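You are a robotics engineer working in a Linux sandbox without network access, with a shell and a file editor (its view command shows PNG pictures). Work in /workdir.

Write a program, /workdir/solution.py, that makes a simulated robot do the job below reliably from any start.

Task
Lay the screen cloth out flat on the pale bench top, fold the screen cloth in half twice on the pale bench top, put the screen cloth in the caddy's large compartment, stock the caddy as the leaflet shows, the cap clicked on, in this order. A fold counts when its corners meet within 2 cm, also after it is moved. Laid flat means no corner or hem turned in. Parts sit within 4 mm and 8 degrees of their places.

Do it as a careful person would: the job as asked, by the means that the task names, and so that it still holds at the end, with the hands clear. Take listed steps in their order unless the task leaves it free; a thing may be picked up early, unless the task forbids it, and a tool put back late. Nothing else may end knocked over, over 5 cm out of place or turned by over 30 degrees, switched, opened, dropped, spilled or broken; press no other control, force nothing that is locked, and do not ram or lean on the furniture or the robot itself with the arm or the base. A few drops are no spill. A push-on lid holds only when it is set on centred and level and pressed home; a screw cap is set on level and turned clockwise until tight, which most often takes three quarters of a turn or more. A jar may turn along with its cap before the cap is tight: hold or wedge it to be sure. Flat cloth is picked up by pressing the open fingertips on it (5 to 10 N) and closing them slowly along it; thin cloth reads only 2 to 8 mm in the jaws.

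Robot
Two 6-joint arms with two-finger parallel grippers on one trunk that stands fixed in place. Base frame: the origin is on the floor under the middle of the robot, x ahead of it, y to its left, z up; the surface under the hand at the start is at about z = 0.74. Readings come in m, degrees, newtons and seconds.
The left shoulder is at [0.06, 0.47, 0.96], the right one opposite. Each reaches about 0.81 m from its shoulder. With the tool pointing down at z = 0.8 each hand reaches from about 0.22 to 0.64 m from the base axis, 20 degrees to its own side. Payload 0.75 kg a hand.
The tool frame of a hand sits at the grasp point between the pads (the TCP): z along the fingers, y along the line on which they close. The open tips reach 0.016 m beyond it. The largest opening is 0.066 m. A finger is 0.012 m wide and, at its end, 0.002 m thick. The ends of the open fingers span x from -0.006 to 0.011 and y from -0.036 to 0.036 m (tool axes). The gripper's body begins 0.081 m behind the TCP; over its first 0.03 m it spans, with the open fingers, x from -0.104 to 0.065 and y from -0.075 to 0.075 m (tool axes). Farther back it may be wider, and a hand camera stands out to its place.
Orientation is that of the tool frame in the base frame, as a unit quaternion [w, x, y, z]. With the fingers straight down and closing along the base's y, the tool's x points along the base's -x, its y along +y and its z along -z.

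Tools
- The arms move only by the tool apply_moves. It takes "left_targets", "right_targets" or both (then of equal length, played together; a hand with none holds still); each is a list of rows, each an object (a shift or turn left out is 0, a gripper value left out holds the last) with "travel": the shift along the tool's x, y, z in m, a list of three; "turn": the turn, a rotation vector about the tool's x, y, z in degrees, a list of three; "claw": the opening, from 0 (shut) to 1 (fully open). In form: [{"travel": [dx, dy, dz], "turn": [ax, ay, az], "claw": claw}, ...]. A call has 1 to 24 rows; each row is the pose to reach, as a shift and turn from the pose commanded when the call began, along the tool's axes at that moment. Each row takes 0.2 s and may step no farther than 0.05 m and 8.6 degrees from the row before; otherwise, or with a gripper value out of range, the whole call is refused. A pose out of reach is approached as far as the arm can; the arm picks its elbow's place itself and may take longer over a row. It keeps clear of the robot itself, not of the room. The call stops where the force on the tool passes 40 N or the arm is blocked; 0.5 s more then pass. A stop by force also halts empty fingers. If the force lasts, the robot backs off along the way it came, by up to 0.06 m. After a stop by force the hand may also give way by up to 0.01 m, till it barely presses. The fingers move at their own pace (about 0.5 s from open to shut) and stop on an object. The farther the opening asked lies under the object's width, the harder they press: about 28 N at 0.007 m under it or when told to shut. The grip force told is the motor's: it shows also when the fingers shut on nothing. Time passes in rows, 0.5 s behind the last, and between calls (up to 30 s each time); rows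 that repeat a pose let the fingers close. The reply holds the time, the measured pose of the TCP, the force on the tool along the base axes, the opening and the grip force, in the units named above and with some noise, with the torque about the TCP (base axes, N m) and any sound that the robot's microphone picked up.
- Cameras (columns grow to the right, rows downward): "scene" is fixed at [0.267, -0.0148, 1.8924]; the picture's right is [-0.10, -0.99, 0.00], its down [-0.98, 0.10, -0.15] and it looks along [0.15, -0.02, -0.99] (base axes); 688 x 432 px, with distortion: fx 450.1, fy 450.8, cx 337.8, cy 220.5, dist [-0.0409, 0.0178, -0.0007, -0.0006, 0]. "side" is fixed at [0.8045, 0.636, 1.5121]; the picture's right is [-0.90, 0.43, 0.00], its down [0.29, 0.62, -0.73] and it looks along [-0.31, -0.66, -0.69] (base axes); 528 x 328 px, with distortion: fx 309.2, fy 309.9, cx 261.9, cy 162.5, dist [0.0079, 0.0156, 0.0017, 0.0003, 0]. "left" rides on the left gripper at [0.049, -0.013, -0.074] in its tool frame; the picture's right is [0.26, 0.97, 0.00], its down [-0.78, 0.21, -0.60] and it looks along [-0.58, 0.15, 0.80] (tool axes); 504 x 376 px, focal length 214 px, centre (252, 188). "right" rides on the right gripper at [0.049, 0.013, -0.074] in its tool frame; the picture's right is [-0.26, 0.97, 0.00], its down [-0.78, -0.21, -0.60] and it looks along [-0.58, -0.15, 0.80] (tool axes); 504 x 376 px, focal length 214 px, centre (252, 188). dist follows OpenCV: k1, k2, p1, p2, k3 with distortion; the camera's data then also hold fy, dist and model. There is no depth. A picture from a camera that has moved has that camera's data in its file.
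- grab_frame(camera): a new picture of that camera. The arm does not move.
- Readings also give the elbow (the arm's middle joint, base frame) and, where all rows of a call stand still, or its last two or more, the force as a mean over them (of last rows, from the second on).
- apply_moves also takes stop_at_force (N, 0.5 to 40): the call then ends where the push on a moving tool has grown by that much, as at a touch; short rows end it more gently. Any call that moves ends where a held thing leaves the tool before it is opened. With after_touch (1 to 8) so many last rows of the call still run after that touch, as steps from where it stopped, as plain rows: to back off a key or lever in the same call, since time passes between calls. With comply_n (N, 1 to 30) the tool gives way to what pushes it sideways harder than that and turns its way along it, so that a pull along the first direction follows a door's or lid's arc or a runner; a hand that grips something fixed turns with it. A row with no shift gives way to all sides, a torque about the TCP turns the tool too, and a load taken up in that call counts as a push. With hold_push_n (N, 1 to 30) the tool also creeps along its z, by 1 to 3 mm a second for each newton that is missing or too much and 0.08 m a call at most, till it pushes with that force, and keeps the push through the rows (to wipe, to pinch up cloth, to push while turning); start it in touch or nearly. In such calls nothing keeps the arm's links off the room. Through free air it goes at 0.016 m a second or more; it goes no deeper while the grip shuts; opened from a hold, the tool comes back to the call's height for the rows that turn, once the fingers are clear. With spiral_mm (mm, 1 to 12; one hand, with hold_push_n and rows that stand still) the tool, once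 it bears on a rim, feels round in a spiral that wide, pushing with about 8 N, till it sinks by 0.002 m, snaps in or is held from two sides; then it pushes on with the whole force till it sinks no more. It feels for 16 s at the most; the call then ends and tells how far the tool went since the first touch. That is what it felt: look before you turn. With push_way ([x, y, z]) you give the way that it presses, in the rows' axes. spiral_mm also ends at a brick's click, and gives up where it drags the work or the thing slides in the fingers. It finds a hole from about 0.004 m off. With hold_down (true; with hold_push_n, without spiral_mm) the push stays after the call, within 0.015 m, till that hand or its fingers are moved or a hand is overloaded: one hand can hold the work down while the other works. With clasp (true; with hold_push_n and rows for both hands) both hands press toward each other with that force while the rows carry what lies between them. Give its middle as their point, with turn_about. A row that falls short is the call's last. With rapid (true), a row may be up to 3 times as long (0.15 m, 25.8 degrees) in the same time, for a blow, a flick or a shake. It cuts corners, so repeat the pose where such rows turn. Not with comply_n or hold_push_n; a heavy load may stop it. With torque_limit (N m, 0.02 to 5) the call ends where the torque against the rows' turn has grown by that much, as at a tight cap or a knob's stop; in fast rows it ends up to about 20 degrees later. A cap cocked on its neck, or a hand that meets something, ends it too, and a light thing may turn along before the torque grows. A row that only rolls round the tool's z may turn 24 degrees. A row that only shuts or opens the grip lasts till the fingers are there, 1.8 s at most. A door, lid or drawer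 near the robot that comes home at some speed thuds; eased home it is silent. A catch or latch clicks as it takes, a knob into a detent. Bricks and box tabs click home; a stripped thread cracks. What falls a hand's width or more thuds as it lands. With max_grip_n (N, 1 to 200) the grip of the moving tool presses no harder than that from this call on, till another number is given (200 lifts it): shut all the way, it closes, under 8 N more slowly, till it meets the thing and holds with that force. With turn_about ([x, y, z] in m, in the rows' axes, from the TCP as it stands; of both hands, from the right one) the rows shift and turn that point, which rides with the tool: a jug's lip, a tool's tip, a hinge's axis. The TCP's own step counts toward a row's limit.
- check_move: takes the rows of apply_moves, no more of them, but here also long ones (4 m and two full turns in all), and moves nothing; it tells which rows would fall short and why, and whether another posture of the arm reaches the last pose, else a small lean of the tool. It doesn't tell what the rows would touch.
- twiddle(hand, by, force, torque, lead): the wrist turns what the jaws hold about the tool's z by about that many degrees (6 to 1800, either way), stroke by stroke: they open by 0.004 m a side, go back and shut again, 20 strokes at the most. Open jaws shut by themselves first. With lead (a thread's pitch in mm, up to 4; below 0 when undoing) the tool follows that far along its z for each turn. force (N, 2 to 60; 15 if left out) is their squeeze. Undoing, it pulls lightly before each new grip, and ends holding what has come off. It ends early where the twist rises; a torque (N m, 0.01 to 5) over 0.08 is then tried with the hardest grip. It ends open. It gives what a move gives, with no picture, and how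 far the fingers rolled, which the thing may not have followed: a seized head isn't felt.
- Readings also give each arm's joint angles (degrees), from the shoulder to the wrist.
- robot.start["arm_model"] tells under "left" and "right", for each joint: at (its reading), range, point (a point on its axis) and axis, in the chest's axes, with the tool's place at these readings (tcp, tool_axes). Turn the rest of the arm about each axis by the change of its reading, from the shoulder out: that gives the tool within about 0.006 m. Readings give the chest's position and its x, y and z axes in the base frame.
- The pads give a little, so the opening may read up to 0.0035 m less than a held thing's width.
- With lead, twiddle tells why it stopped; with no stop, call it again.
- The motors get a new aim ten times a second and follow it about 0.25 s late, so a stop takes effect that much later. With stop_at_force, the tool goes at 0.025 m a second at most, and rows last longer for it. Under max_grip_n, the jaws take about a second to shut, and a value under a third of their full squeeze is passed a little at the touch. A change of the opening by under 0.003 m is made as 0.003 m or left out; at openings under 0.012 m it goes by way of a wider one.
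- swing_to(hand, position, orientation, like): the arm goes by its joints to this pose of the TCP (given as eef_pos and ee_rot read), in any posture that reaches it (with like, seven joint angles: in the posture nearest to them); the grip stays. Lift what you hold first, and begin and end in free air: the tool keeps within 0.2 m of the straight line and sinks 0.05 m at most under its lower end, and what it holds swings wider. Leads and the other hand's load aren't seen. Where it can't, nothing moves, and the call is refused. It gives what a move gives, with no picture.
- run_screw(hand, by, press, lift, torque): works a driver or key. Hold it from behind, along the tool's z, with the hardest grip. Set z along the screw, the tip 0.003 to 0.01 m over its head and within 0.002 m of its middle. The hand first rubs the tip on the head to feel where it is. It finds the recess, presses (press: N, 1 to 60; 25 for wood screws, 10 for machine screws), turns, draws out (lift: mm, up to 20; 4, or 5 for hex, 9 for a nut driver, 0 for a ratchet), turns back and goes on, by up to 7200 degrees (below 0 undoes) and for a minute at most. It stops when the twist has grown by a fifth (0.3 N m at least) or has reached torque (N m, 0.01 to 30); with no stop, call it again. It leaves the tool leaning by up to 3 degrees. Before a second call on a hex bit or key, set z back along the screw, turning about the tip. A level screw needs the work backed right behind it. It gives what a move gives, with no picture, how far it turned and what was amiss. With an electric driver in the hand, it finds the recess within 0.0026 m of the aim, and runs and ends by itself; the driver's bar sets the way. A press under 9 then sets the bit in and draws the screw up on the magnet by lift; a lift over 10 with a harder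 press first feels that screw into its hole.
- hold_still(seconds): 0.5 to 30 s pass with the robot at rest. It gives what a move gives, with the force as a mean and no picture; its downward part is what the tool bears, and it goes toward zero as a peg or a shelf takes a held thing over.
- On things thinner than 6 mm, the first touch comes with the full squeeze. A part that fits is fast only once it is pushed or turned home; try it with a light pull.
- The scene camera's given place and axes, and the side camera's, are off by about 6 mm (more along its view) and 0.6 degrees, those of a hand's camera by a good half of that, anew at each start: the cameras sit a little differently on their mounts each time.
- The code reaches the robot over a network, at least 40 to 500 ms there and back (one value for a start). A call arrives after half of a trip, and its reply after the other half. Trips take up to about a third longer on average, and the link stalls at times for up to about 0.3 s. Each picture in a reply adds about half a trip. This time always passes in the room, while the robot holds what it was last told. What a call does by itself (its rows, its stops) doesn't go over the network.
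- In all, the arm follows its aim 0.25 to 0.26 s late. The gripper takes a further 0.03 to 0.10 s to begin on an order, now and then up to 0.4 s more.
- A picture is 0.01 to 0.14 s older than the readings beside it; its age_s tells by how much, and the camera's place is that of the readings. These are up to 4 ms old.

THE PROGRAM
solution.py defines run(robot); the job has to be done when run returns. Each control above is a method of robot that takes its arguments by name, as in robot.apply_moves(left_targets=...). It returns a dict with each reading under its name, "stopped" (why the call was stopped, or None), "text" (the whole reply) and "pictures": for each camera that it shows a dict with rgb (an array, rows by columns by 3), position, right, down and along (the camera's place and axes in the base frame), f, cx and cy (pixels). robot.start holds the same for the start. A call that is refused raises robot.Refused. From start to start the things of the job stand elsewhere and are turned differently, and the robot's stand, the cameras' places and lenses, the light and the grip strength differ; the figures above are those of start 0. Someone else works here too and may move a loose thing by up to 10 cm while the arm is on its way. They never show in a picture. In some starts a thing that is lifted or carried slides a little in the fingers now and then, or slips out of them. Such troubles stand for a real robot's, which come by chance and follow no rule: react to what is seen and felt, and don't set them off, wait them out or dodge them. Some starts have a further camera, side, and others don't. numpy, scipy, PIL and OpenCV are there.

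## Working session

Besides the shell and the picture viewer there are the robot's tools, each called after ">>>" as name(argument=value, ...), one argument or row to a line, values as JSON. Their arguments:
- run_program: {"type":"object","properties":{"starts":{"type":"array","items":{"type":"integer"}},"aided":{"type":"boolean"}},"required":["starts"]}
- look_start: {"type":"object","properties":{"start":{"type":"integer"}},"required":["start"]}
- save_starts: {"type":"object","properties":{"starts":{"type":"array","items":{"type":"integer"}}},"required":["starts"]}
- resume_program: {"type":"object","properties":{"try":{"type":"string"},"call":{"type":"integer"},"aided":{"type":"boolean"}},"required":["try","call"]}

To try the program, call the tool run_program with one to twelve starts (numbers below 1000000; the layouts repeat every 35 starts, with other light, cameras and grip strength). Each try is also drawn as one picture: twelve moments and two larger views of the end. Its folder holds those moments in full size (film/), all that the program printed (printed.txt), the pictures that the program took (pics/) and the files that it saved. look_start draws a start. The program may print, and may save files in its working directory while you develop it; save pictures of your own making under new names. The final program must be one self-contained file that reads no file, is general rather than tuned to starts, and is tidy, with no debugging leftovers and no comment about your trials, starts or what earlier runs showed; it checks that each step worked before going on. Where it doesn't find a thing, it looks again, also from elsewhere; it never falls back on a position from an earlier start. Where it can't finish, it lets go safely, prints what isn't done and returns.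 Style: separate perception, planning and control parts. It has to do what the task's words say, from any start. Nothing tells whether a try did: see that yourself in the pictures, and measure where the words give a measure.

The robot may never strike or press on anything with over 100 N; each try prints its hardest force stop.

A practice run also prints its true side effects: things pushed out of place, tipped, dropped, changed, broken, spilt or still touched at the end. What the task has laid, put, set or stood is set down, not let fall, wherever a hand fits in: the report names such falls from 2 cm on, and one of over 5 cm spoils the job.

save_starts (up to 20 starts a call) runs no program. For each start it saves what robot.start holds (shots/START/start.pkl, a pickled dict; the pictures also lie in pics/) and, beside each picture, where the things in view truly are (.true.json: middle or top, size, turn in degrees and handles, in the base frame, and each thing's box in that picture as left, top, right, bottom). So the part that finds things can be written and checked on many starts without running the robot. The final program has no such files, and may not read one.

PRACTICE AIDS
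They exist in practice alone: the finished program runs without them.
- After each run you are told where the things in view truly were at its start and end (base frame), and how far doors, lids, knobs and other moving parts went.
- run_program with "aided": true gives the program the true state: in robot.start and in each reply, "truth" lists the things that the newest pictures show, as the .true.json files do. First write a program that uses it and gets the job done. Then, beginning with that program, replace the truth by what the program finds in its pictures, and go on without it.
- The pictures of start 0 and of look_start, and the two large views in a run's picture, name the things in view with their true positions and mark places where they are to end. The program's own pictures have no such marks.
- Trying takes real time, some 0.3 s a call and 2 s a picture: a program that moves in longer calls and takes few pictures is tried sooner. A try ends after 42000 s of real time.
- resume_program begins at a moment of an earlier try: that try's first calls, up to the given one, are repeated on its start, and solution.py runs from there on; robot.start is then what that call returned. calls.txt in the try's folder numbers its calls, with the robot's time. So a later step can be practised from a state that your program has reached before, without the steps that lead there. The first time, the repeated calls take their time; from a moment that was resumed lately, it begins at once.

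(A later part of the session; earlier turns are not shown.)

View /workdir/view/a.png

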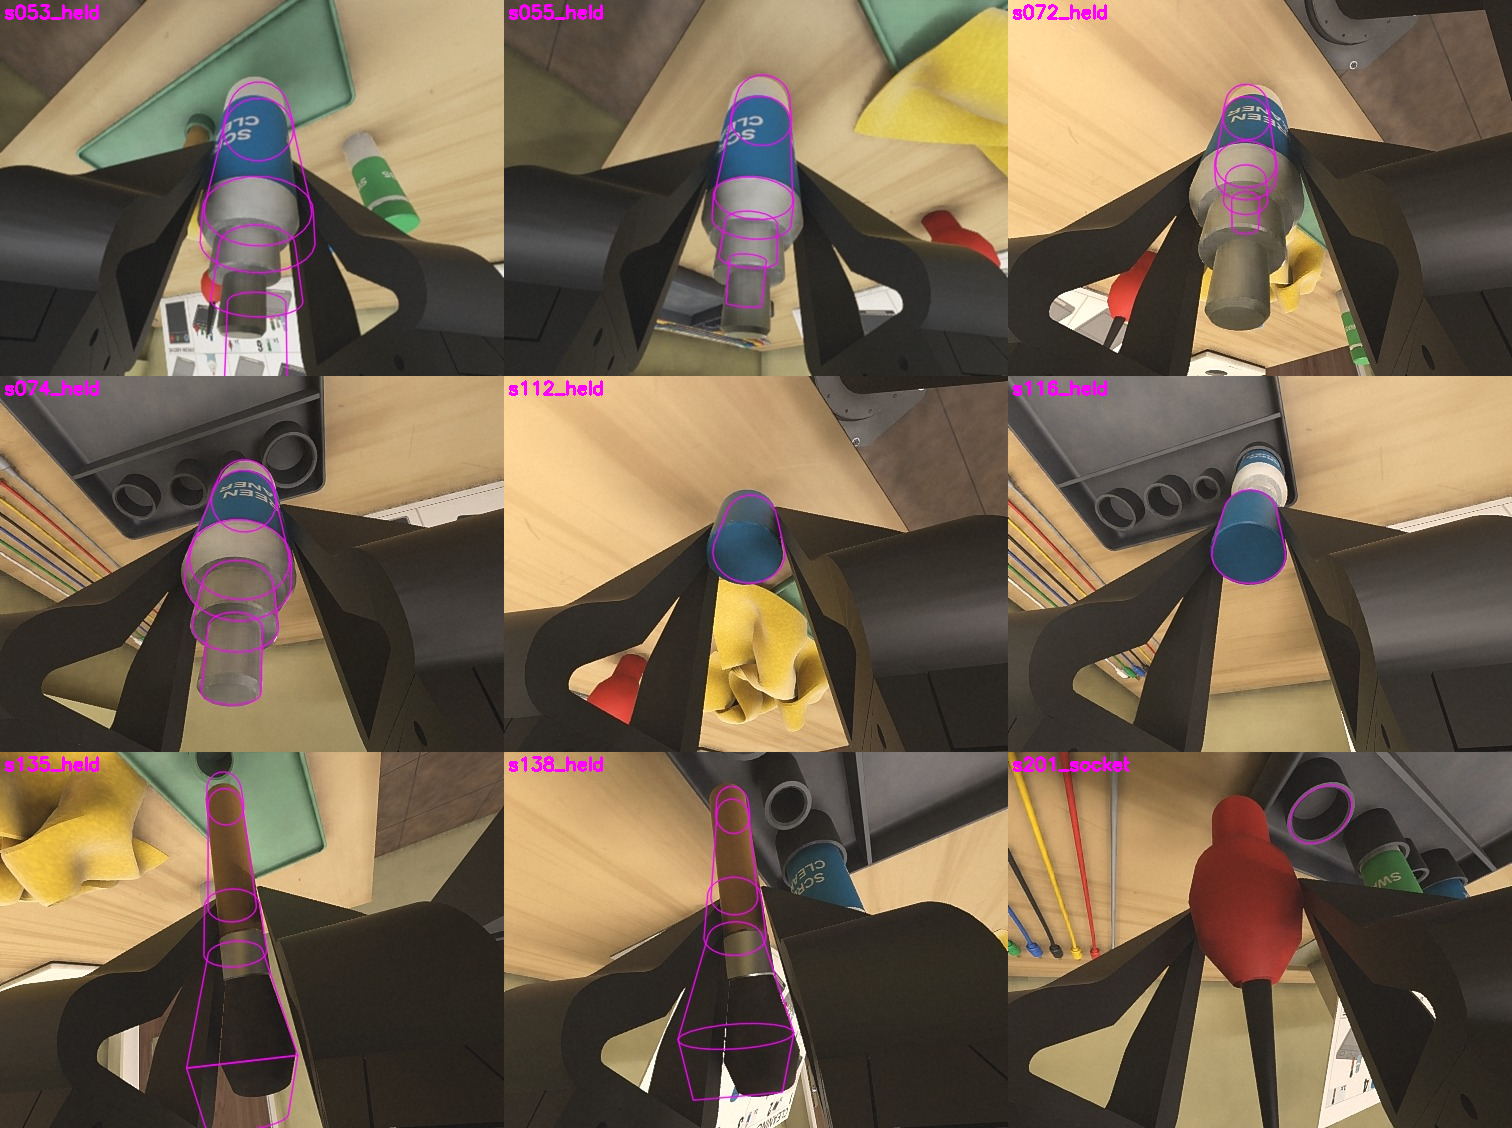

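```bash
cd /workdir/runs; for s in 8 27; do echo == $s; sed -E 's/Transfer\(side=(.[a-z]+.), lean=(-?[0-9]+), take_yaw=([0-9]+).*put_yaw=([0-9]+), cost=(np.float64\()?([0-9.]{4})[0-9]*\)?\)/\1 lean \2 yaw \3>\4 cost \6/; s/array//g; s/np.float64//g' 032_start$s/log.txt | cut -c1-250 | grep -v CHECKPOINT; done
```

```text
== 8
[46 t113] take screen cleaner 'left' lean 12 yaw 300>300 cost 0.88 seen (([0.4526, 0.1919, 0.74  ]), ([0., 0., 1.]), (0.7757209363131973)) TRUE([449.0, 195.0] foot 740.0 tilt 0)
[49 t120] gripped 0.0343 TRUE([449.0, 194.0] foot 740.0 tilt 0)
[51 t122] inspect shift [0.8, -1.8, -25.5] tilt 8.7 score 0.32 foot [445.5, 195.1, 806.5] w 0.0343 TRUE([446.0, 195.0] foot 782.0 tilt 0)
[53 t127] inspect shift [2.4, 3.3, 33.2] tilt 13.4 score 0.67 foot [300.0, -77.9, 751.6] w 0.0343 TRUE([301.0, -86.0] foot 759.0 tilt 8)
[56 t132] down [-0.5, 0.6, 0.5] [ 1.4 -1.3  1.1] TRUE([290.0, -71.0] foot 748.0 tilt 6)
[59 t136] set [298.0, -78.0, 740.0] TRUE([293.0, -76.0] foot 740.0 tilt 0)
[62 t144] take screen cleaner 'right' lean 0 yaw 60>0 cost 0.16 seen (([ 0.295 , -0.0769,  0.74  ]), ([0., 0., 1.]), (0.8067042227989113)) TRUE([293.0, -76.0] foot 740.0 tilt 0)
[64 t150] gripped 0.0343 TRUE([294.0, -77.0] foot 740.0 tilt 0)
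[66 t152] inspect shift [-8.4, -6.9, 50.5] tilt 11.6 score 0.43 foot [305.3, -75.7, 731.5] w 0.0343 TRUE([294.0, -78.0] foot 784.0 tilt 0)
[68 t159] inspect shift [-3.2, -6.2, 72.0] tilt 26.2 score 0.27 foot [575.4, -458.5, 712.3] w 0.0343 TRUE([529.0, -443.0] foot 826.0 tilt 11)
[68 t159] socket [-5.2, -4.9] shine 0.47 share 1.0 [554.0, -411.6]
[72 t168] above [-0.1, -0.6, 0.5] TRUE([434.0, -397.0] foot 860.0 tilt 37)
[73 t170] sunk [0.6, -1.1, 1.0] [0.9 0.7 1.8] TRUE([434.0, -398.0] foot 849.0 tilt 37)
[74 t172] seated [0.5, -0.4, 0.8] [0.2 0.9 0.9] TRUE([433.0, -397.0] foot 822.0 tilt 37)
[79 t181] take pump cap 'right' lean 12 yaw 0>0 cost 3.04 seen (([0.2766, 0.0232, 0.744 ]), ([0., 0., 1.]), (0.9601671830640931)) TRUE([275.0, 24.0] foot 744.0 tilt 0)
[82 t188] gripped 0.0265 TRUE([275.0, 25.0] foot 744.0 tilt 0)
[84 t190] inspect shift [1.4, -0.1, 0.1] tilt 0.7 score 0.64 foot [276.3, 22.5, 784.3] w 0.0265 TRUE([275.0, 22.0] foot 785.0 tilt 0)
[89 t201] inspect shift [-0.9, -0.7, 1.9] tilt 1.2 score 0.67 foot [555.5, -413.5, 871.8] w 0.0265 TRUE([555.0, -411.0] foot 872.0 tilt 1)
[89 t201] bottle [693.5, -505.6, 744.0] 0.0 TRUE([367.0, -522.0] foot 740.0 tilt 90)
[94 t211] above [-0.2, -0.4, -0.0] TRUE([693.0, -503.0] foot 850.0 tilt 1)
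[95 t213] sunk [-0.8, 0.1, 1.2] [ 6.5 -1.1 -2.2] TRUE([692.0, -503.0] foot 840.0 tilt 1)
[96 t216] pressed [5.8, -0.5, 56.8] [10.11 -0.57  0.21] TRUE([698.0, -503.0] foot 799.0 tilt 3)
[103 t229] take dusting brush 'right' lean 38 yaw 60>75 cost 2.08 seen (([0.2829, 0.1335, 0.744 ]), ([0., 0., 1.]), (0.7642003949149945)) TRUE([280.0, 135.0] foot 744.0 tilt 0)
[106 t237] gripped 0.0149 TRUE([280.0, 135.0] foot 744.0 tilt 0)
[108 t238] inspect shift [-6.6, 0.0, -8.9] tilt 31.9 score 0.66 foot [282.5, 134.2, 795.5] w 0.0149 TRUE([281.0, 136.0] foot 785.0 tilt 0)
[111 t249] inspect shift [19.4, 1.6, 8.3] tilt 33.9 score 0.61 foot [567.4, -494.4, 774.6] w 0.0151 TRUE([579.0, -452.0] foot 765.0 tilt 42)
[111 t249] socket [1.4, -0.6] shine 0.50 share 1.0 [554.8, -459.5]
[115 t257] above [-0.9, 0.4, -0.9] TRUE([557.0, -447.0] foot 781.0 tilt 9)
[116 t258] sunk [-0.8, 0.0, -2.5] [2.5 0.  1.7] TRUE([556.0, -448.0] foot 768.0 tilt 11)
[117 t260] seated [0.8, 0.0, 4.9] [-5.1  0.6 10.1] TRUE([558.0, -449.0] foot 761.0 tilt 11)
[123 t274] take swab tube 'left' lean 12 yaw 330>300 cost 0.09 seen (([0.311 , 0.2787, 0.74  ]), ([0., 0., 1.]), (0.6476552806458701)) TRUE([308.0, 280.0] foot 740.0 tilt 0)
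[126 t281] gripped 0.0246 TRUE([308.0, 280.0] foot 740.0 tilt 0)
[128 t283] inspect shift [0.5, 0.3, 5.2] tilt 0.8 score 0.79 foot [314.7, 276.6, 781.4] w 0.0246 TRUE([311.0, 278.0] foot 784.0 tilt 1)
[130 t288] inspect shift [0.0, 0.2, 1.3] tilt 0.6 score 0.80 foot [301.6, -80.0, 785.3] w 0.0246 TRUE([298.0, -77.0] foot 790.0 tilt 2)
[134 t295] down [-0.2, 0.9, 1.1] [0.2 0.1 1.4] TRUE([294.0, -75.0] foot 744.0 tilt 2)
[137 t298] set [298.0, -78.0, 740.0] TRUE([294.0, -76.0] foot 740.0 tilt 0)
[140 t307] take swab tube 'right' lean 0 yaw 60>285 cost 0.36 seen (([ 0.2965, -0.0764,  0.74  ]), ([0., 0., 1.]), (0.7337802641232576)) TRUE([294.0, -76.0] foot 740.0 tilt 0)
[144 t314] gripped 0.0248 TRUE([296.0, -75.0] foot 741.0 tilt 1)
[146 t316] inspect shift [-0.5, -0.6, 3.2] tilt 0.6 score 0.77 foot [297.9, -76.2, 780.4] w 0.0248 TRUE([295.0, -76.0] foot 783.0 tilt 1)
[149 t325] inspect shift [0.4, 0.3, 0.1] tilt 0.3 score 0.88 foot [573.7, -526.5, 782.3] w 0.0248 TRUE([573.0, -524.0] foot 782.0 tilt 0)
[149 t325] socket [-0.2, 0.2] shine 0.50 share 1.0 [554.1, -502.0]
[153 t332] above [1.3, 1.0, 1.5] TRUE([554.0, -499.0] foot 783.0 tilt 1)
[154 t334] sunk [-1.5, -0.2, -2.2] [-1.   1.4  0.9] TRUE([552.0, -500.0] foot 767.0 tilt 1)
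[155 t336] seated [-0.5, 0.1, 0.5] [1.5 0.5 3.3] TRUE([552.0, -499.0] foot 744.0 tilt 1)
[161 t349] take air bulb 'right' lean 12 yaw 60>45 cost 2.37 seen (([0.3794, 0.0148, 0.74  ]), ([0., 0., 1.]), (0.9514341747719169)) TRUE([377.0, 16.0] foot 740.0 tilt 0)
[166 t358] gripped 0.0427 TRUE([377.0, 16.0] foot 740.0 tilt 0)
[168 t360] inspect shift [-3.7, -0.5, 0.2] tilt 0.8 score 0.91 foot [381.9, 17.1, 785.2] w 0.0421 TRUE([378.0, 17.0] foot 786.0 tilt 0)
[171 t370] inspect shift [-0.8, -0.5, -0.0] tilt 0.1 score 0.70 foot [572.6, -559.3, 782.6] w 0.0421 TRUE([570.0, -558.0] foot 782.0 tilt 1)
[171 t370] socket [0.9, -1.8] shine 0.33 share 0.7111111111111111 [554.4, -560.3]
[175 t376] above [-0.9, 0.9, 0.1] TRUE([551.0, -558.0] foot 771.0 tilt 1)
[176 t378] sunk [0.3, 2.4, 0.9] [ 1.9 -0.8  1.7] TRUE([551.0, -556.0] foot 760.0 tilt 0)
[177 t380] seated [0.5, 1.8, 1.9] [ 1.2 -0.8  4.3] TRUE([551.0, -557.0] foot 744.0 tilt 1)
[183 t390] ['TRUE([367.0, -523.0] foot 740.0 tilt 90)', 'TRUE([744.0, -514.0] foot 737.0 tilt 90)', 'TRUE([553.0, -457.0] foot 744.0 tilt 0)', 'TRUE([553.0, -500.0] foot 744.0 tilt 0)', 'TRUE([552.0, -557.0] foot 744.0 tilt 0)'] {'name': "caddy's lar
== 27
[46 t101] take screen cleaner 'right' lean 30 yaw 60>15 cost 0.98 seen (([0.4643, 0.0771, 0.74  ]), ([0., 0., 1.]), (0.6779166152012785)) TRUE([461.0, 73.0] foot 740.0 tilt 0)
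[49 t107] gripped 0.0347 TRUE([461.0, 73.0] foot 740.0 tilt 0)
[51 t109] inspect shift [22.5, -0.5, -6.4] tilt 49.8 score 0.26 foot [452.1, 56.3, 775.5] w 0.0347 TRUE([460.0, 71.0] foot 781.0 tilt 0)
[51 t109] MISHAP there is no way to carry the screen cleaner
[52 t110] MISHAP in rescue there is no way to carry the screen cleaner
[59 t123] take screen cleaner 'right' lean 30 yaw 60>15 cost 0.96 seen (([0.4639, 0.0762, 0.74  ]), ([0., 0., 1.]), (0.6808120518613104)) TRUE([460.0, 72.0] foot 740.0 tilt 0)
[62 t129] gripped 0.0339 TRUE([460.0, 72.0] foot 740.0 tilt 0)
[64 t131] inspect shift [14.9, -0.6, 7.1] tilt 28.3 score 0.19 foot [458.4, 68.5, 767.2] w 0.0339 TRUE([459.0, 71.0] foot 780.0 tilt 0)
[64 t131] MISHAP the screen cleaner sits badly in the fingers
[67 t133] inspect shift [19.5, -0.1, 1.7] tilt 41.2 score 0.25 foot [458.0, 65.9, 771.4] w 0.0339 TRUE([462.0, 75.0] foot 782.0 tilt 0)
[72 t141] down [0.9, -0.3, 2.3] [-2.4 -2.6  3. ] TRUE([449.0, 43.0] foot 742.0 tilt 41)
[75 t145] set [468.0, 78.0, 740.0] TRUE([400.0, 33.0] foot 736.0 tilt 90)
[78 t149] take screen cleaner 'right' lean 38 yaw 60>345 cost 1.10 seen (([ 0.3804, -0.001 ,  0.758 ]), ([0.5078, 0.8615, 0.    ]), (0.8664265192065493)) TRUE([400.0, 33.0] foot 736.0 tilt 90)
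[78 t149] MISHAP the screen cleaner has moved
[82 t162] take screen cleaner 'left' lean 52 yaw 0>255 cost 2.67 seen (([0.4295, 0.0829, 0.758 ]), ([-0.5048, -0.8632,  0.    ]), (0.8888521774833613)) TRUE([400.0, 33.0] foot 736.0 tilt 90)
[82 t162] MISHAP the screen cleaner has moved
[85 t171] take air bulb 'left' lean 12 yaw 285>330 cost 0.11 seen (([0.303 , 0.0128, 0.74  ]), ([0., 0., 1.]), (0.9011831757997857)) TRUE([300.0, 13.0] foot 740.0 tilt 0)
[89 t178] gripped 0.043 TRUE([300.0, 12.0] foot 740.0 tilt 1)
[91 t179] inspect shift [-1.1, 0.7, 4.2] tilt 1.0 score 0.78 foot [305.7, 11.0, 780.5] w 0.042 TRUE([302.0, 13.0] foot 783.0 tilt 0)
[93 t183] inspect shift [0.2, 0.3, 1.2] tilt 1.0 score 0.84 foot [549.2, 98.5, 783.6] w 0.042 TRUE([546.0, 96.0] foot 788.0 tilt 1)
[98 t189] down [-1.2, 0.3, -0.6] [-2.2  0.1  1. ] TRUE([543.0, 96.0] foot 743.0 tilt 0)
[101 t193] set [548.0, 98.0, 740.0] TRUE([542.0, 96.0] foot 740.0 tilt 0)
[104 t201] take screen cleaner 'right' lean -54 yaw 180>150 cost 5.21 seen (([0.4301, 0.0845, 0.758 ]), ([-0.5022, -0.8648,  0.    ]), (0.7806520212904912)) TRUE([400.0, 33.0] foot 736.0 tilt 90)
[109 t210] gripped 0.0339 TRUE([399.0, 34.0] foot 737.0 tilt 90)
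[112 t215] inspect shift [-1.7, 0.2, 4.2] tilt 22.6 score 0.49 foot [350.9, -38.6, 758.8] w 0.0339 TRUE([337.0, -61.0] foot 751.0 tilt 23)
[112 t215] MISHAP there is no way to carry the screen cleaner
[113 t216] MISHAP in rescue there is no way to carry the screen cleaner
[121 t225] TROUBLE no hand can get at the screen cleaner
[123 t231] take dusting brush 'right' lean 38 yaw 75>30 cost 1.73 seen (([0.308 , 0.1703, 0.744 ]), ([0., 0., 1.]), (0.589882409311559)) TRUE([306.0, 167.0] foot 744.0 tilt 0)
[126 t237] gripped 0.0143 TRUE([305.0, 167.0] foot 744.0 tilt 1)
[128 t239] inspect shift [8.1, 0.1, -1.8] tilt 1.5 score 0.51 foot [304.7, 164.5, 781.7] w 0.0143 TRUE([305.0, 166.0] foot 784.0 tilt 1)
[131 t247] inspect shift [-2.3, 0.1, 3.0] tilt 4.7 score 0.40 foot [611.1, -417.3, 780.9] w 0.0143 TRUE([609.0, -420.0] foot 784.0 tilt 1)
[131 t247] socket [-0.1, -7.3] shine 0.33 share 0.7111111111111111 [605.7, -403.8]
[135 t253] above [-1.1, 0.2, -0.3] TRUE([607.0, -404.0] foot 783.0 tilt 5)
[136 t254] sunk [-0.9, 0.0, 0.4] [ 0.3 -0.6  1.6] TRUE([607.0, -404.0] foot 772.0 tilt 5)
[137 t257] seated [-0.6, 0.3, -0.5] [ 0.1 -0.7  1.5] TRUE([604.0, -406.0] foot 747.0 tilt 2)
[144 t274] take swab tube 'left' lean 52 yaw 0>330 cost 2.03 seen (([0.4438, 0.3309, 0.7533]), ([0.7698, 0.6383, 0.    ]), (0.6399595136541462)) TRUE([478.0, 357.0] foot 737.0 tilt 90)
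[149 t282] gripped 0.0248 TRUE([477.0, 358.0] foot 737.0 tilt 90)
[152 t289] inspect shift [-0.8, -0.0, 2.1] tilt 1.4 score 0.56 foot [498.6, 377.9, 765.6] w 0.0248 TRUE([498.0, 375.0] foot 768.0 tilt 1)
[154 t294] inspect shift [0.1, -0.3, 1.1] tilt 1.5 score 0.57 foot [404.8, -22.4, 780.4] w 0.0248 TRUE([400.0, -23.0] foot 782.0 tilt 2)
[157 t298] down [-1.0, 0.3, -0.2] [-1.8  3.6  2.3] TRUE([401.0, -22.0] foot 740.0 tilt 2)
[160 t302] set [408.0, -22.0, 740.0] TRUE([402.0, -23.0] foot 740.0 tilt 0)
[163 t311] take swab tube 'right' lean 0 yaw 45>75 cost 0.39 seen (([ 0.4041, -0.0204,  0.74  ]), ([0., 0., 1.]), (0.810521815425937)) TRUE([402.0, -23.0] foot 740.0 tilt 0)
[168 t319] gripped 0.0248 TRUE([402.0, -22.0] foot 740.0 tilt 0)
[170 t320] inspect shift [-1.0, -0.7, 3.9] tilt 0.8 score 0.82 foot [403.4, -19.1, 780.4] w 0.0248 TRUE([400.0, -22.0] foot 784.0 tilt 0)
[173 t328] inspect shift [0.9, -0.2, -0.2] tilt 0.3 score 0.85 foot [626.0, -445.1, 782.6] w 0.0248 TRUE([621.0, -449.0] foot 785.0 tilt 1)
[173 t328] socket [1.0, -1.5] shine 0.34 share 0.6888888888888889 [607.7, -447.9]
[177 t333] above [-0.6, -0.5, -0.8] TRUE([602.0, -452.0] foot 783.0 tilt 1)
[178 t335] sunk [-0.3, 0.4, -1.3] [-0.1  0.   1.4] TRUE([602.0, -451.0] foot 770.0 tilt 1)
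[179 t337] seated [-0.4, 0.7, -0.5] [0.4 0.2 2.4] TRUE([602.0, -451.0] foot 745.0 tilt 1)
[185 t351] take air bulb 'left' lean 12 yaw 330>300 cost 0.09 seen (([0.5439, 0.0987, 0.74  ]), ([0., 0., 1.]), (0.9093718103727869)) TRUE([542.0, 96.0] foot 740.0 tilt 0)
[190 t358] gripped 0.0441 TRUE([542.0, 96.0] foot 740.0 tilt 0)
[192 t360] inspect shift [-2.2, 0.9, 4.7] tilt 0.2 score 0.86 foot [545.5, 98.8, 775.3] w 0.0423 TRUE([541.0, 97.0] foot 779.0 tilt 0)
[194 t363] inspect shift [0.2, 0.6, 0.5] tilt 1.1 score 0.83 foot [408.6, -21.2, 782.8] w 0.0423 TRUE([404.0, -22.0] foot 787.0 tilt 1)
[197 t367] down [-0.1, 0.8, -1.7] [0.6 0.2 1.6] TRUE([402.0, -20.0] foot 741.0 tilt 0)
[200 t370] set [408.0, -22.0, 740.0] TRUE([402.0, -21.0] foot 740.0 tilt 0)
[203 t379] take air bulb 'right' lean 0 yaw 60>45 cost 2.07 seen (([ 0.4051, -0.0176,  0.74  ]), ([0., 0., 1.]), (0.9329250942786059)) TRUE([402.0, -21.0] foot 740.0 tilt 0)
[208 t387] gripped 0.043 TRUE([403.0, -21.0] foot 740.0 tilt 1)
[210 t388] inspect shift [-2.8, -1.0, 3.2] tilt 0.8 score 0.86 foot [407.1, -16.3, 779.1] w 0.042 TRUE([403.0, -21.0] foot 781.0 tilt 1)
[213 t396] inspect shift [1.5, 0.0, -0.8] tilt 0.9 score 0.57 foot [627.6, -506.8, 781.3] w 0.042 TRUE([623.0, -510.0] foot 782.0 tilt 2)
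[213 t396] socket [-1.8, -0.3] shine 0.30 share 0.6222222222222222 [607.2, -504.7]
[217 t402] above [-0.5, -1.2, 0.3] TRUE([601.0, -509.0] foot 774.0 tilt 1)
[218 t403] sunk [-1.9, 0.4, 3.7] [-3.2  0.9  5.1] TRUE([600.0, -507.0] foot 764.0 tilt 3)
[219 t405] seated [7.8, 9.5, 13.8] [ 1.4  2.7 10.6] TRUE([612.0, -495.0] foot 751.0 tilt 19)
[226 t415] ['TRUE([306.0, -119.0] foot 736.0 tilt 90)', 'TRUE([393.0, 311.0] foot 740.0 tilt 0)', 'TRUE([602.0, -407.0] foot 744.0 tilt 0)', 'TRUE([602.0, -450.0] foot 744.0 tilt 1)', 'TRUE([633.0, -471.0] foot 741.0 tilt 71)'] {'name': "caddy's larg
```

```bash
cd /workdir/runs/032_start13; ls; ls pics | wc -l; ls pics | sed -n '40,52p'; sed -n '50,56p' calls.txt | cut -c1-200; cat pics/$(ls pics | grep json | sed -n 25p) | cut -c1-700; cd /workdir; sed -n '/^class View/,/^class Grid/p' src/10_geometry.py; cat src/20_percept_base.py | sed -n 1,76p
```

```text
aner.pkl
bulb.pkl
calls.txt
cap.pkl
film
film.png
log.txt
pics
printed.txt
ready.pkl
rush.pkl
s053_held.jpg
s055_held.jpg
s072_held.jpg
s074_held.jpg
s074_socket.jpg
s093_held.jpg
s095_held.jpg
s112_held.jpg
s116_bottle.jpg
s116_held.jpg
s135_held.jpg
s138_held.jpg
s138_socket.jpg
s156_held.jpg
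s158_held.jpg
s176_held.jpg
s179_held.jpg
s179_socket.jpg
s198_held.jpg
s201_held.jpg
s201_socket.jpg
solution.py
tube.pkl
104
044_right.png
046_right.json
046_right.png
049_right.json
049_right.png
053_right.json
053_right.png
058_left.json
058_left.png
067_left.json
067_left.png
069_left.json
069_left.png
50 107.0 s apply_moves
51 108.9 s apply_moves
52 110.5 s apply_moves
53 110.6 s grab_frame
54 115.8 s apply_moves
55 116.0 s grab_frame
56 117.5 s apply_moves
{"position": [0.2615, 0.1991, 0.9101], "right": [0.4934, 0.8643, -0.097], "down": [0.5957, -0.2545, 0.7619], "along": [0.6338, -0.4337, -0.6405], "f": 213.7, "cx": 252.0, "cy": 188.0, "age_s": 0.04}
class View:
    """A picture with its camera's lens and pose."""

    def __init__(self, picture):
        self.rgb = np.asarray(picture["rgb"])
        u, _, vt = np.linalg.svd(np.array([picture["right"], picture["down"], picture["along"]], float).T)
        self.pose = Pose(np.array(picture["position"], float), u @ vt)
        self.focal = np.array([picture["f"], picture.get("fy", picture["f"])], float)
        self.centre = np.array([picture["cx"], picture["cy"]], float) - 0.5
        self.distortion = np.array(picture.get("dist", np.zeros(5)), float)
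        self.hidden = np.zeros(self.rgb.shape[:2], bool)
        self.joints = None
        self.cache = {}

    def without(self, mask):
        """The same picture with more of its pixels hidden."""
        view = copy.copy(self)
        view.hidden = self.hidden | mask
        view.cache = {key: self.cache[key] for key in ("tints", "distances") if key in self.cache}
        return view

    def distort(self, xy):
        if not self.distortion.any():
            return xy
        k1, k2, p1, p2, k3 = self.distortion
        x, y = xy[..., 0], xy[..., 1]
        r2 = x * x + y * y
        k = 1 + r2 * (k1 + r2 * (k2 + r2 * k3))
        return np.stack([x * k + 2 * p1 * x * y + p2 * (r2 + 2 * x * x),
                         y * k + p1 * (r2 + 2 * y * y) + 2 * p2 * x * y], -1)

    def project(self, points, pose=None):
        """Pixels of points; what lies behind the camera lands far outside the picture."""
        local = (pose or self.pose).local(points)
        xy = local[..., :2] / np.maximum(local[..., 2:], 1e-3)
        pixels = self.distort(np.clip(xy, -1.8, 1.8)) * self.focal + self.centre
        return np.where(local[..., 2:] > 0.01, pixels, -1e3)

    def rays(self, pixels):
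        seen = (np.asarray(pixels, float) - self.centre) / self.focal
        xy = seen
        for _ in range(6):
            xy = xy + seen - self.distort(xy)
        return np.concatenate([xy, np.ones_like(xy[..., :1])], -1) @ self.pose.axes.T

    def on_plane(self, pixels, z=BENCH_Z):
        rays = self.rays(pixels)
        return self.pose.place + rays * (z - self.pose.place[2]) / rays[..., 2:]

    def inside(self, pixels, margin=0):
        size = np.array(self.rgb.shape[1::-1])
        return ((pixels >= margin) & (pixels <= size - 1 - margin)).all(-1)


class Grid:


# ======================================================================================
# Perception: colours and edges
# ======================================================================================

def blur(image, sigma):
    return cv2.GaussianBlur(image.astype(np.float32, copy=False), (0, 0), sigma)


def disc(radius):
    size = 2 * max(int(round(radius)), 0) + 1
    return cv2.getStructuringElement(cv2.MORPH_ELLIPSE, (size, size))


def grow(mask, radius):
    return cv2.dilate(mask.astype(np.uint8), disc(radius)) > 0


def shrink(mask, radius):
    return cv2.erode(mask.astype(np.uint8), disc(radius)) > 0


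def blobs(mask, smallest=1):
    """The connected parts of a mask, largest first."""
    count, labels, stats, _ = cv2.connectedComponentsWithStats(mask.astype(np.uint8))
    order = sorted(range(1, count), key=lambda i: -stats[i, cv2.CC_STAT_AREA])
    return [labels == i for i in order if stats[i, cv2.CC_STAT_AREA] >= smallest]


def log_colours(rgb, sigma):
    """log(red / green), log(green / blue) and log(green) of each pixel."""
    logs = np.log(blur(rgb, sigma) + 4)
    return np.dstack([logs[..., 0] - logs[..., 1], logs[..., 1] - logs[..., 2], logs[..., 1]])


def wood_colour(view):
    """The log colour of the bench top: the commonest pale, warm colour where the bench has to be."""
    places = view.on_plane(np.dstack(np.indices(view.rgb.shape[:2])[::-1])[::2, ::2])
    values = log_colours(view.rgb, 1.0)[::2, ::2][(abs(places[..., :2] - [0.54, -0.12]) < [0.24, 0.54]).all(-1)]
    values = values[(values[:, 2] > np.log(90)) & (abs(values[:, 0] - 0.2) < 0.19) & (abs(values[:, 1] - 0.4) < 0.3)]
    if len(values) < 300:
        return np.array([0.18, 0.36, 5.05])
    counts, reds, blues = np.histogram2d(values[:, 0], values[:, 1], bins=[38, 30], range=[[0.01, 0.39], [0.1, 0.7]])
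    i, j = np.unravel_index(blur(counts, 1.5).argmax(), counts.shape)
    near = (abs(values[:, 0] - reds[i] - 0.005) < 0.04) & (abs(values[:, 1] - blues[j] - 0.01) < 0.08)
    return np.median(values[near], axis=0)


def tints(view):
    """Log colours relative to the bench top, which takes out the light's and the camera's cast."""
    if "tints" not in view.cache:
        view.cache["tints"] = log_colours(view.rgb, 0.8) - wood_colour(view)
    return view.cache["tints"]


def wood_mask(view):
    tint = tints(view)
    mask = ((tint[..., 0] / 0.085) ** 2 + (tint[..., 1] / 0.17) ** 2 < 1) & (tint[..., 2] > -0.5)
    return grow(shrink(grow(mask, 1), 2), 1)


def find_edges(image, pixels, normals, reach):
    """Where the image rises most along each normal, within reach pixels, and by how much a pixel."""
    steps = np.arange(-reach - 0.5, reach + 0.6, 0.5)
    slope = np.gradient(sample(image, pixels[:, None] + steps[:, None] * normals[:, None]), 0.5, axis=1)
    best = slope[:, 1:-1].argmax(1) + 1
    before, peak, after = (slope[np.arange(len(pixels)), best + k] for k in (-1, 0, 1))
    offset = steps[best] + 0.25 * np.clip((before - after) / (before - 2 * peak + after - 1e-9), -2, 2)
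    return pixels + offset[:, None] * normals, np.where((peak >= before) & (peak >= after), peak, 0.0)


def normals_of(pixels, ahead):
    """Unit normals on the right-hand side of the steps from pixels to ahead, as the picture shows them."""
    along = unit(ahead - pixels)
    return np.stack([-along[..., 1], along[..., 0]], -1)
```

```bash
cd /workdir; python3 - <<'E'
import re
p='src/52_part_skills.py'; s=open(p).read()
s=s.replace("""log('take', self.part.name, plan, 'seen', seen and (seen.foot, seen.axis, seen.score), true_part(rig, self.part))  #D""",
"""log('take', self.part.name, plan.side, plan.lean, plan.take_yaw, plan.put_yaw, 'seen', seen and (mm(seen.foot), round(seen.tilt), round(float(seen.score), 2)), true_part(rig, self.part))  #D""")
s=s.replace("""        log('gripped', self.arm.width, true_part(rig, self.part))  #D
""","""        log('gripped', self.arm.width, true_part(rig, self.part))  #D
        keep(rig.look(self.side), 'grip', self)  #D
""")
s=s.replace("""        seen = fit_held(self.view, guess, hand)
""","""        keep(self.view, 'held', self)  #D
        seen = replace(guess, score=1)
""")
s=s.replace("""        log('above', mm""","""        keep(self.rig.look(self.side), 'above', self)  #D
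        log('above', mm""")
open(p,'w').write(s)
p='src/24_bench.py'; s=open(p).read()
s=s.replace("""    BOTTLE: ((0.104, 0.077), 0.037, 0.0203), BRUSH: ((0.104, 0.0297), 0.037, 0.0106),
    TUBE: ((0.104, -0.013), 0.037, 0.0155), BULB: ((0.104, -0.0695), 0.028, 0.0173)}""","""    BOTTLE: ((0.103, 0.076), 0.034, 0.0205), BRUSH: ((0.103, 0.028), 0.034, 0.0107),
    TUBE: ((0.103, -0.015), 0.034, 0.0157), BULB: ((0.103, -0.072), 0.024, 0.0176)}""")
open(p,'w').write(s)
E
cat >> dev/dbg.py <<'E'
def keep(view,tag,h=None):
    rig=RIG[0]; d=dict(view=pack(view),truth={k:v for k,v in TRUTH.items()},n=rig.robot.n)
    if h is not None:
        hand=h.arm.pose; g=h.held.carried(h.grip,hand)
        d.update(part=h.part.name,side=h.side,hand=(hand.place,hand.axes),guess=(g.foot,g.axis),width=h.arm.width,seated=[p.name for p in h.bench.seated],caddy=(h.bench.caddy.middle,h.bench.caddy.yaw))
    pickle.dump(d,open('k%03d_%s.pkl'%(rig.robot.n,tag),'wb'))
E
cat > dev/t1.py <<'E'
def run(robot):
    rig=begin(robot); bench=Bench(get_ready(rig)); checkpoint(rig,'ready')
    c=bench.caddy.place((0.103,0))
    for off,yaw,lean in (((-0.06,0.0),180,0),((-0.02,0.09),90,0),((-0.02,-0.09),270,0),((0.0,0.0),0,25)):
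        try:
            pose=Pose.with_tip(at_height(c+off,0.84),hand_axes(yaw,lean))
            if reach_left(rig.errors['right'],pose)>2:
                rig.fetch('right',pose.shifted(UP*0.05),FULL_OPENING); rig.move('right',pose); keep(rig.look('right'),'caddy')
        except Exception: log(traceback.format_exc())
    for part in PARTS:
        try:
            if part is CAP and BOTTLE not in bench.seated: continue
            stock_part(rig,bench,part); checkpoint(rig,part.name[-4:].strip())
        except Trouble as e: log('TROUBLE',e)
        except Exception: log(traceback.format_exc()); break
    survey(rig,bench); log([true_part(rig,p) for p in PARTS])
E
cd dev; python3 build.py dbg.py t1.py; sed -n '/^def hand_axes/,/^def /p' ../src/*.py | head -12; cat ../src/30_plan_base.py
```

```text
def hand_axes(yaw, lean=0.0):
    """Tool axes with the fingers down, leaning towards the heading yaw, and closing across it."""
    return rot_z(yaw) @ rot_y(-lean) @ FINGERS_DOWN


@dataclass
class Pose:
    place: np.ndarray
    axes: np.ndarray

    def point(self, local):
        return self.place + np.asarray(local) @ self.axes.T


# ======================================================================================
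# Planning: reach, room and ways through free air
# ======================================================================================

JOINT_LIMITS = np.array([[-165, 165], [-98, 67.5], [20, 170], [-120, 120], [12, 120], [-168, 168]])
SAFE_Z = BENCH_Z + 0.16           # empty fingertips at this height pass over all that stands near


def reach_left(errors, pose):
    """How many degrees the tightest joint has to spare at a pose; negative out of reach."""
    joints = errors.motor_angles(pose)
    return float(min((joints - JOINT_LIMITS[:, 0]).min(), (JOINT_LIMITS[:, 1] - joints).min()))


def leaning(side, place, yaw, lean):
    """Tool axes that close across the heading yaw, and lean away from the shoulder."""
    radial = heading(np.asarray(place)[:2] - SHOULDER[side][:2])
    return rot_z(radial) @ rot_y(-lean) @ rot_z(-radial) @ hand_axes(yaw)


def ball_box(low, high, radius):
    """Balls (x, y, z, radius) that fill a box."""
    ticks = [np.linspace(a + radius, b - radius, int(np.ceil((b - a) / radius / 1.3))) for a, b in zip(low, high)]
    return np.array([[*centre, radius * 1.1] for centre in itertools.product(*ticks)])


HAND_BALLS = np.vstack([ball_box([-0.042, -0.075, -0.125], [0.042, 0.075, -0.081], 0.02),
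                        ball_box([-0.04, -0.04, -0.2], [0.04, 0.04, -0.125], 0.035),
                        ball_box([-0.116, -0.026, -0.145], [-0.04, 0.026, -0.085], 0.025),
                        ball_box([0.03, -0.03, -0.11], [0.068, 0.03, -0.066], 0.018)])


def hand_balls(pose, opening):
    """The hand as balls (x, y, z, radius) in the base frame. The fingers taper towards their tips."""
    rise = np.array([0.002, 0.008, 0.015, 0.024, 0.035, 0.048, 0.063, 0.08])
    radius = 0.002 + 0.19 * rise
    fingers = [np.c_[TIP[0] + edge * 0.004 + 0 * rise, sign * (opening / 2 + radius), TIP[2] - rise, radius]
               for sign in (-1, 1) for edge in (-1, 1)]
    balls = np.vstack([*fingers, HAND_BALLS])
    return np.c_[pose.point(balls[:, :3]), balls[:, 3]]


def arm_balls(side, pose, opening=FULL_OPENING):
    joints, wrist = inverse(side, pose), pose.place - HAND * pose.axes[:, 2]
    elbow = SHOULDER[side] + rot_z(MIRROR[side] * joints[0]) @ rot_y(joints[1]) @ UPPER_ARM
    return np.vstack([hand_balls(pose, opening), np.c_[np.linspace(wrist, elbow, 7), np.full(7, 0.042)]])


def arms_apart(poses):
    left, right = (arm_balls(side, poses[side]) for side in SIDES)
    return float((cdist(left[:, :3], right[:, :3]) - left[:, 3:] - right[:, 3]).min())


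def clearance(balls, solids):
    """The least distance between the balls and the solids, as far as it is under 0.03."""
    low, high = (balls[:, :3] - balls[:, 3:]).min(0), (balls[:, :3] + balls[:, 3:]).max(0)
    middle, extent = (low + high)[:2] / 2, length(high[:2] - low[:2]) / 2
    near = [solid for solid in solids if solid.top > low[2] - 0.03
            and np.hypot(*(solid.middle[:2] - middle)) < extent + np.hypot(*solid.half) + solid.radius + 0.03]
    return min([float((solid.distance(balls[:, :3]) - balls[:, 3]).min()) for solid in near], default=0.03)


def polar_pose(side, azimuth, reach, z, lean=0.0, twist=0.0):
    """A pose at an azimuth (towards the robot's middle) and a reach from the shoulder."""
    yaw = MIRROR[side] * azimuth
    return Pose(at_height(SHOULDER[side][:2] + reach * direction(yaw), z),
                hand_axes(yaw, lean) @ rot_z(-MIRROR[side] * twist))


def stowed(side):
    """Over the robot's own base, where the hand hides nothing of the bench."""
    return polar_pose(side, 88, 0.24, 1.04)


def paths_apart(paths):
    """The least distance between the arms as they follow their paths row by row."""
    count = max(len(path) for path in paths.values())
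    return min(arms_apart({side: path[min(row, len(path) - 1)] for side, path in paths.items()}) for row in range(count))


def transit(starts, goals, speed):
    """Paths that take the hands to their goals, one waiting for the other where they would meet."""
    paths = {side: around(side, starts[side], goals[side], speed) if side in goals else [starts[side]] for side in SIDES}
    options = [paths] + [{**paths, side: [starts[side]] * wait + paths[side]} for wait in (4, 8, 16, 32) for side in goals]
    for option in options:
        if paths_apart(option) > 0.015:
            return {side: option[side] for side in goals}
    return None
```

>>> run_program(
  starts=[2,8,13,19,27,31],
  aided=true,
)

```text
start 2: the program ran to its end; ended at 492 s after 252 calls; force stops 0; side effects: none; picture: runs/033_start2/film.png
truly, at the start (base frame, m): screen cloth middle [0.485, 0.108, 0.76], its own corners [[0.601, 0.103, 0.746], [0.547, 0.123, 0.741], [0.451, 0.196, 0.741], [0.451, 0.051, 0.777]], 27% lying open; pale bench top top [0.645, -0.14, 0.74], turned 90.0 degrees; caddy's large compartment top [0.464, -0.435, 0.744], turned -90.0 degrees; screen cleaner middle [0.498, 0.252, 0.799], turned -54.0 degrees; dusting brush middle [0.326, 0.201, 0.8], turned -95.0 degrees; swab tube middle [0.336, 0.294, 0.789], turned -50.0 degrees; air bulb middle [0.331, 0.047, 0.801], turned -26.0 degrees; pump cap middle [0.311, 0.137, 0.759], turned -80.0 degrees; supplies tray middle [0.325, 0.196, 0.749], turned -95.0 degrees
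truly, at the end (base frame, m): screen cloth middle [0.473, 0.097, 0.757], its own corners [[0.598, 0.109, 0.746], [0.544, 0.128, 0.741], [0.384, 0.166, 0.741], [0.456, 0.047, 0.77]], 27% lying open; pale bench top top [0.645, -0.14, 0.74], turned 90.0 degrees; caddy's large compartment top [0.483, -0.437, 0.744], turned -92.0 degrees; screen cleaner middle [0.624, -0.365, 0.803], turned -130.0 degrees; dusting brush middle [0.609, -0.399, 0.8], turned -95.0 degrees; swab tube middle [0.622, -0.457, 0.789], turned -64.0 degrees; air bulb middle [0.619, -0.513, 0.805], turned -62.0 degrees; pump cap middle [0.624, -0.365, 0.852], turned -121.0 degrees; supplies tray middle [0.325, 0.196, 0.749], turned -95.0 degrees

start 8: the program ran to its end; ended at 462 s after 214 calls; force stops 0; side effects: none; picture: runs/033_start8/film.png
truly, at the start (base frame, m): screen cloth middle [0.482, 0.129, 0.761], its own corners [[0.588, 0.13, 0.752], [0.52, 0.164, 0.741], [0.427, 0.138, 0.741], [0.501, 0.018, 0.776]], 23% lying open; pale bench top top [0.595, -0.19, 0.74], turned 90.0 degrees; caddy's large compartment top [0.414, -0.485, 0.744], turned -90.0 degrees; screen cleaner middle [0.449, 0.195, 0.799], turned -136.0 degrees; dusting brush middle [0.28, 0.135, 0.8], turned -90.0 degrees; swab tube middle [0.308, 0.28, 0.785], turned 4.0 degrees; air bulb middle [0.377, 0.016, 0.801], turned 172.0 degrees; pump cap middle [0.275, 0.024, 0.759], turned -177.0 degrees; supplies tray middle [0.28, 0.13, 0.749], turned -90.0 degrees
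truly, at the end (base frame, m): screen cloth middle [0.481, 0.129, 0.761], its own corners [[0.588, 0.131, 0.751], [0.52, 0.164, 0.741], [0.43, 0.136, 0.741], [0.501, 0.018, 0.776]], 23% lying open; pale bench top top [0.595, -0.19, 0.74], turned 90.0 degrees; caddy's large compartment top [0.418, -0.482, 0.744], turned -90.0 degrees; screen cleaner middle [0.556, -0.405, 0.803], turned 163.0 degrees; dusting brush middle [0.55, -0.46, 0.789], turned -47.0 degrees; swab tube middle [0.557, -0.496, 0.789], turned -161.0 degrees; air bulb middle [0.557, -0.553, 0.805], turned 157.0 degrees; pump cap middle [0.556, -0.405, 0.853], turned -170.0 degrees; supplies tray middle [0.281, 0.131, 0.749], turned -90.0 degrees

start 13: the program ran to its end; ended at 492 s after 278 calls; force stops 0; side effects: none; picture: runs/033_start13/film.png
truly, at the start (base frame, m): screen cloth middle [0.449, 0.064, 0.76], its own corners [[0.562, 0.034, 0.748], [0.526, 0.066, 0.741], [0.411, 0.156, 0.741], [0.365, -0.052, 0.756]], 31% lying open; pale bench top top [0.645, -0.19, 0.74], turned 90.0 degrees; caddy's large compartment top [0.464, -0.485, 0.744], turned -90.0 degrees; screen cleaner middle [0.316, 0.169, 0.803], turned -154.0 degrees; dusting brush middle [0.326, 0.107, 0.8], turned -91.0 degrees; swab tube middle [0.415, 0.219, 0.785], turned -88.0 degrees; air bulb middle [0.552, -0.05, 0.801], turned -76.0 degrees; pump cap middle [0.551, 0.151, 0.755], turned 159.0 degrees; supplies tray middle [0.326, 0.102, 0.749], turned -91.0 degrees
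truly, at the end (base frame, m): screen cloth middle [0.449, 0.062, 0.76], its own corners [[0.558, 0.033, 0.749], [0.529, 0.064, 0.741], [0.412, 0.157, 0.741], [0.372, -0.059, 0.741]], 31% lying open; pale bench top top [0.645, -0.19, 0.74], turned 90.0 degrees; caddy's large compartment top [0.465, -0.485, 0.744], turned -90.0 degrees; screen cleaner middle [0.604, -0.409, 0.803], turned 134.0 degrees; dusting brush middle [0.604, -0.457, 0.8], turned -95.0 degrees; swab tube middle [0.604, -0.5, 0.789], turned 107.0 degrees; air bulb middle [0.614, -0.566, 0.827], turned -104.0 degrees; pump cap middle [0.604, -0.409, 0.853], turned 72.0 degrees; supplies tray middle [0.326, 0.102, 0.749], turned -91.0 degrees

start 19: the program ran to its end; ended at 418 s after 231 calls; force stops 0; side effects: none; picture: runs/033_start19/film.png
truly, at the start (base frame, m): screen cloth middle [0.438, 0.072, 0.758], its own corners [[0.557, 0.074, 0.752], [0.485, 0.112, 0.742], [0.398, 0.177, 0.741], [0.415, -0.048, 0.768]], 30% lying open; pale bench top top [0.645, -0.19, 0.74], turned 90.0 degrees; caddy's large compartment top [0.464, -0.485, 0.744], turned -90.0 degrees; screen cleaner middle [0.344, 0.313, 0.799], turned -1.0 degrees; dusting brush middle [0.33, 0.135, 0.8], turned -90.0 degrees; swab tube middle [0.478, 0.137, 0.785], turned 43.0 degrees; air bulb middle [0.485, 0.197, 0.801], turned -95.0 degrees; pump cap middle [0.517, 0.028, 0.755], turned 122.0 degrees; supplies tray middle [0.33, 0.13, 0.749], turned -90.0 degrees
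truly, at the end (base frame, m): screen cloth middle [0.436, 0.067, 0.757], its own corners [[0.561, 0.078, 0.756], [0.485, 0.111, 0.743], [0.443, 0.144, 0.741], [0.411, -0.051, 0.768]], 28% lying open; pale bench top top [0.645, -0.19, 0.74], turned 90.0 degrees; caddy's large compartment top [0.464, -0.485, 0.744], turned -90.0 degrees; screen cleaner middle [0.603, -0.408, 0.803], turned -88.0 degrees; dusting brush middle [1.001, -0.44, 0.75], turned -136.0 degrees; swab tube middle [0.603, -0.501, 0.789], turned 118.0 degrees; air bulb middle [0.603, -0.556, 0.805], turned -140.0 degrees; pump cap middle [0.603, -0.409, 0.853], turned 60.0 degrees; supplies tray middle [0.33, 0.13, 0.749], turned -90.0 degrees

start 27: the program ran to its end; ended at 400 s after 231 calls; force stops 0; side effects: none; picture: runs/033_start27/film.png
truly, at the start (base frame, m): screen cloth middle [0.459, 0.219, 0.758], its own corners [[0.565, 0.179, 0.744], [0.526, 0.215, 0.741], [0.438, 0.328, 0.741], [0.43, 0.159, 0.752]], 28% lying open; pale bench top top [0.645, -0.14, 0.74], turned 90.0 degrees; caddy's large compartment top [0.464, -0.435, 0.744], turned -90.0 degrees; screen cleaner middle [0.461, 0.073, 0.799], turned 40.0 degrees; dusting brush middle [0.306, 0.167, 0.8], turned -89.0 degrees; swab tube middle [0.478, 0.357, 0.753], turned -48.0 degrees; air bulb middle [0.3, 0.013, 0.801], turned 105.0 degrees; pump cap middle [0.393, 0.311, 0.755], turned 146.0 degrees; supplies tray middle [0.306, 0.162, 0.749], turned -89.0 degrees
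truly, at the end (base frame, m): screen cloth middle [0.458, 0.218, 0.757], its own corners [[0.565, 0.179, 0.744], [0.526, 0.215, 0.741], [0.433, 0.327, 0.741], [0.43, 0.159, 0.752]], 28% lying open; pale bench top top [0.645, -0.14, 0.74], turned 90.0 degrees; caddy's large compartment top [0.464, -0.435, 0.744], turned -90.0 degrees; screen cleaner middle [0.603, -0.359, 0.803], turned -7.0 degrees; dusting brush middle [0.603, -0.407, 0.8], turned -73.0 degrees; swab tube middle [0.603, -0.451, 0.789], turned 3.0 degrees; air bulb middle [0.603, -0.508, 0.805], turned 75.0 degrees; pump cap middle [0.603, -0.359, 0.853], turned 53.0 degrees; supplies tray middle [0.306, 0.162, 0.749], turned -89.0 degrees

start 31: the program ran to its end; ended at 368 s after 208 calls; force stops 0; side effects: none; picture: runs/033_start31/film.png
truly, at the start (base frame, m): screen cloth middle [0.43, 0.144, 0.76], its own corners [[0.538, 0.116, 0.754], [0.482, 0.168, 0.741], [0.39, 0.232, 0.742], [0.359, 0.028, 0.741]], 26% lying open; pale bench top top [0.645, -0.14, 0.74], turned 90.0 degrees; caddy's large compartment top [0.464, -0.435, 0.744], turned -90.0 degrees; screen cleaner middle [0.528, 0.086, 0.799], turned 174.0 degrees; dusting brush middle [0.32, 0.204, 0.8], turned -90.0 degrees; swab tube middle [0.284, 0.364, 0.785], turned 49.0 degrees; air bulb middle [0.423, -0.087, 0.801], turned 106.0 degrees; pump cap middle [0.287, 0.031, 0.755], turned 123.0 degrees; supplies tray middle [0.32, 0.199, 0.749], turned -90.0 degrees
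truly, at the end (base frame, m): screen cloth middle [0.43, 0.144, 0.76], its own corners [[0.538, 0.116, 0.754], [0.482, 0.168, 0.741], [0.39, 0.232, 0.742], [0.359, 0.028, 0.741]], 26% lying open; pale bench top top [0.645, -0.14, 0.74], turned 90.0 degrees; caddy's large compartment top [0.464, -0.435, 0.744], turned -90.0 degrees; screen cleaner middle [0.603, -0.359, 0.803], turned 115.0 degrees; dusting brush middle [0.603, -0.406, 0.8], turned -93.0 degrees; swab tube middle [0.603, -0.449, 0.789], turned 34.0 degrees; air bulb middle [0.603, -0.506, 0.805], turned 104.0 degrees; pump cap middle [0.604, -0.358, 0.853], turned 88.0 degrees; supplies tray middle [0.32, 0.199, 0.749], turned -90.0 degrees
```

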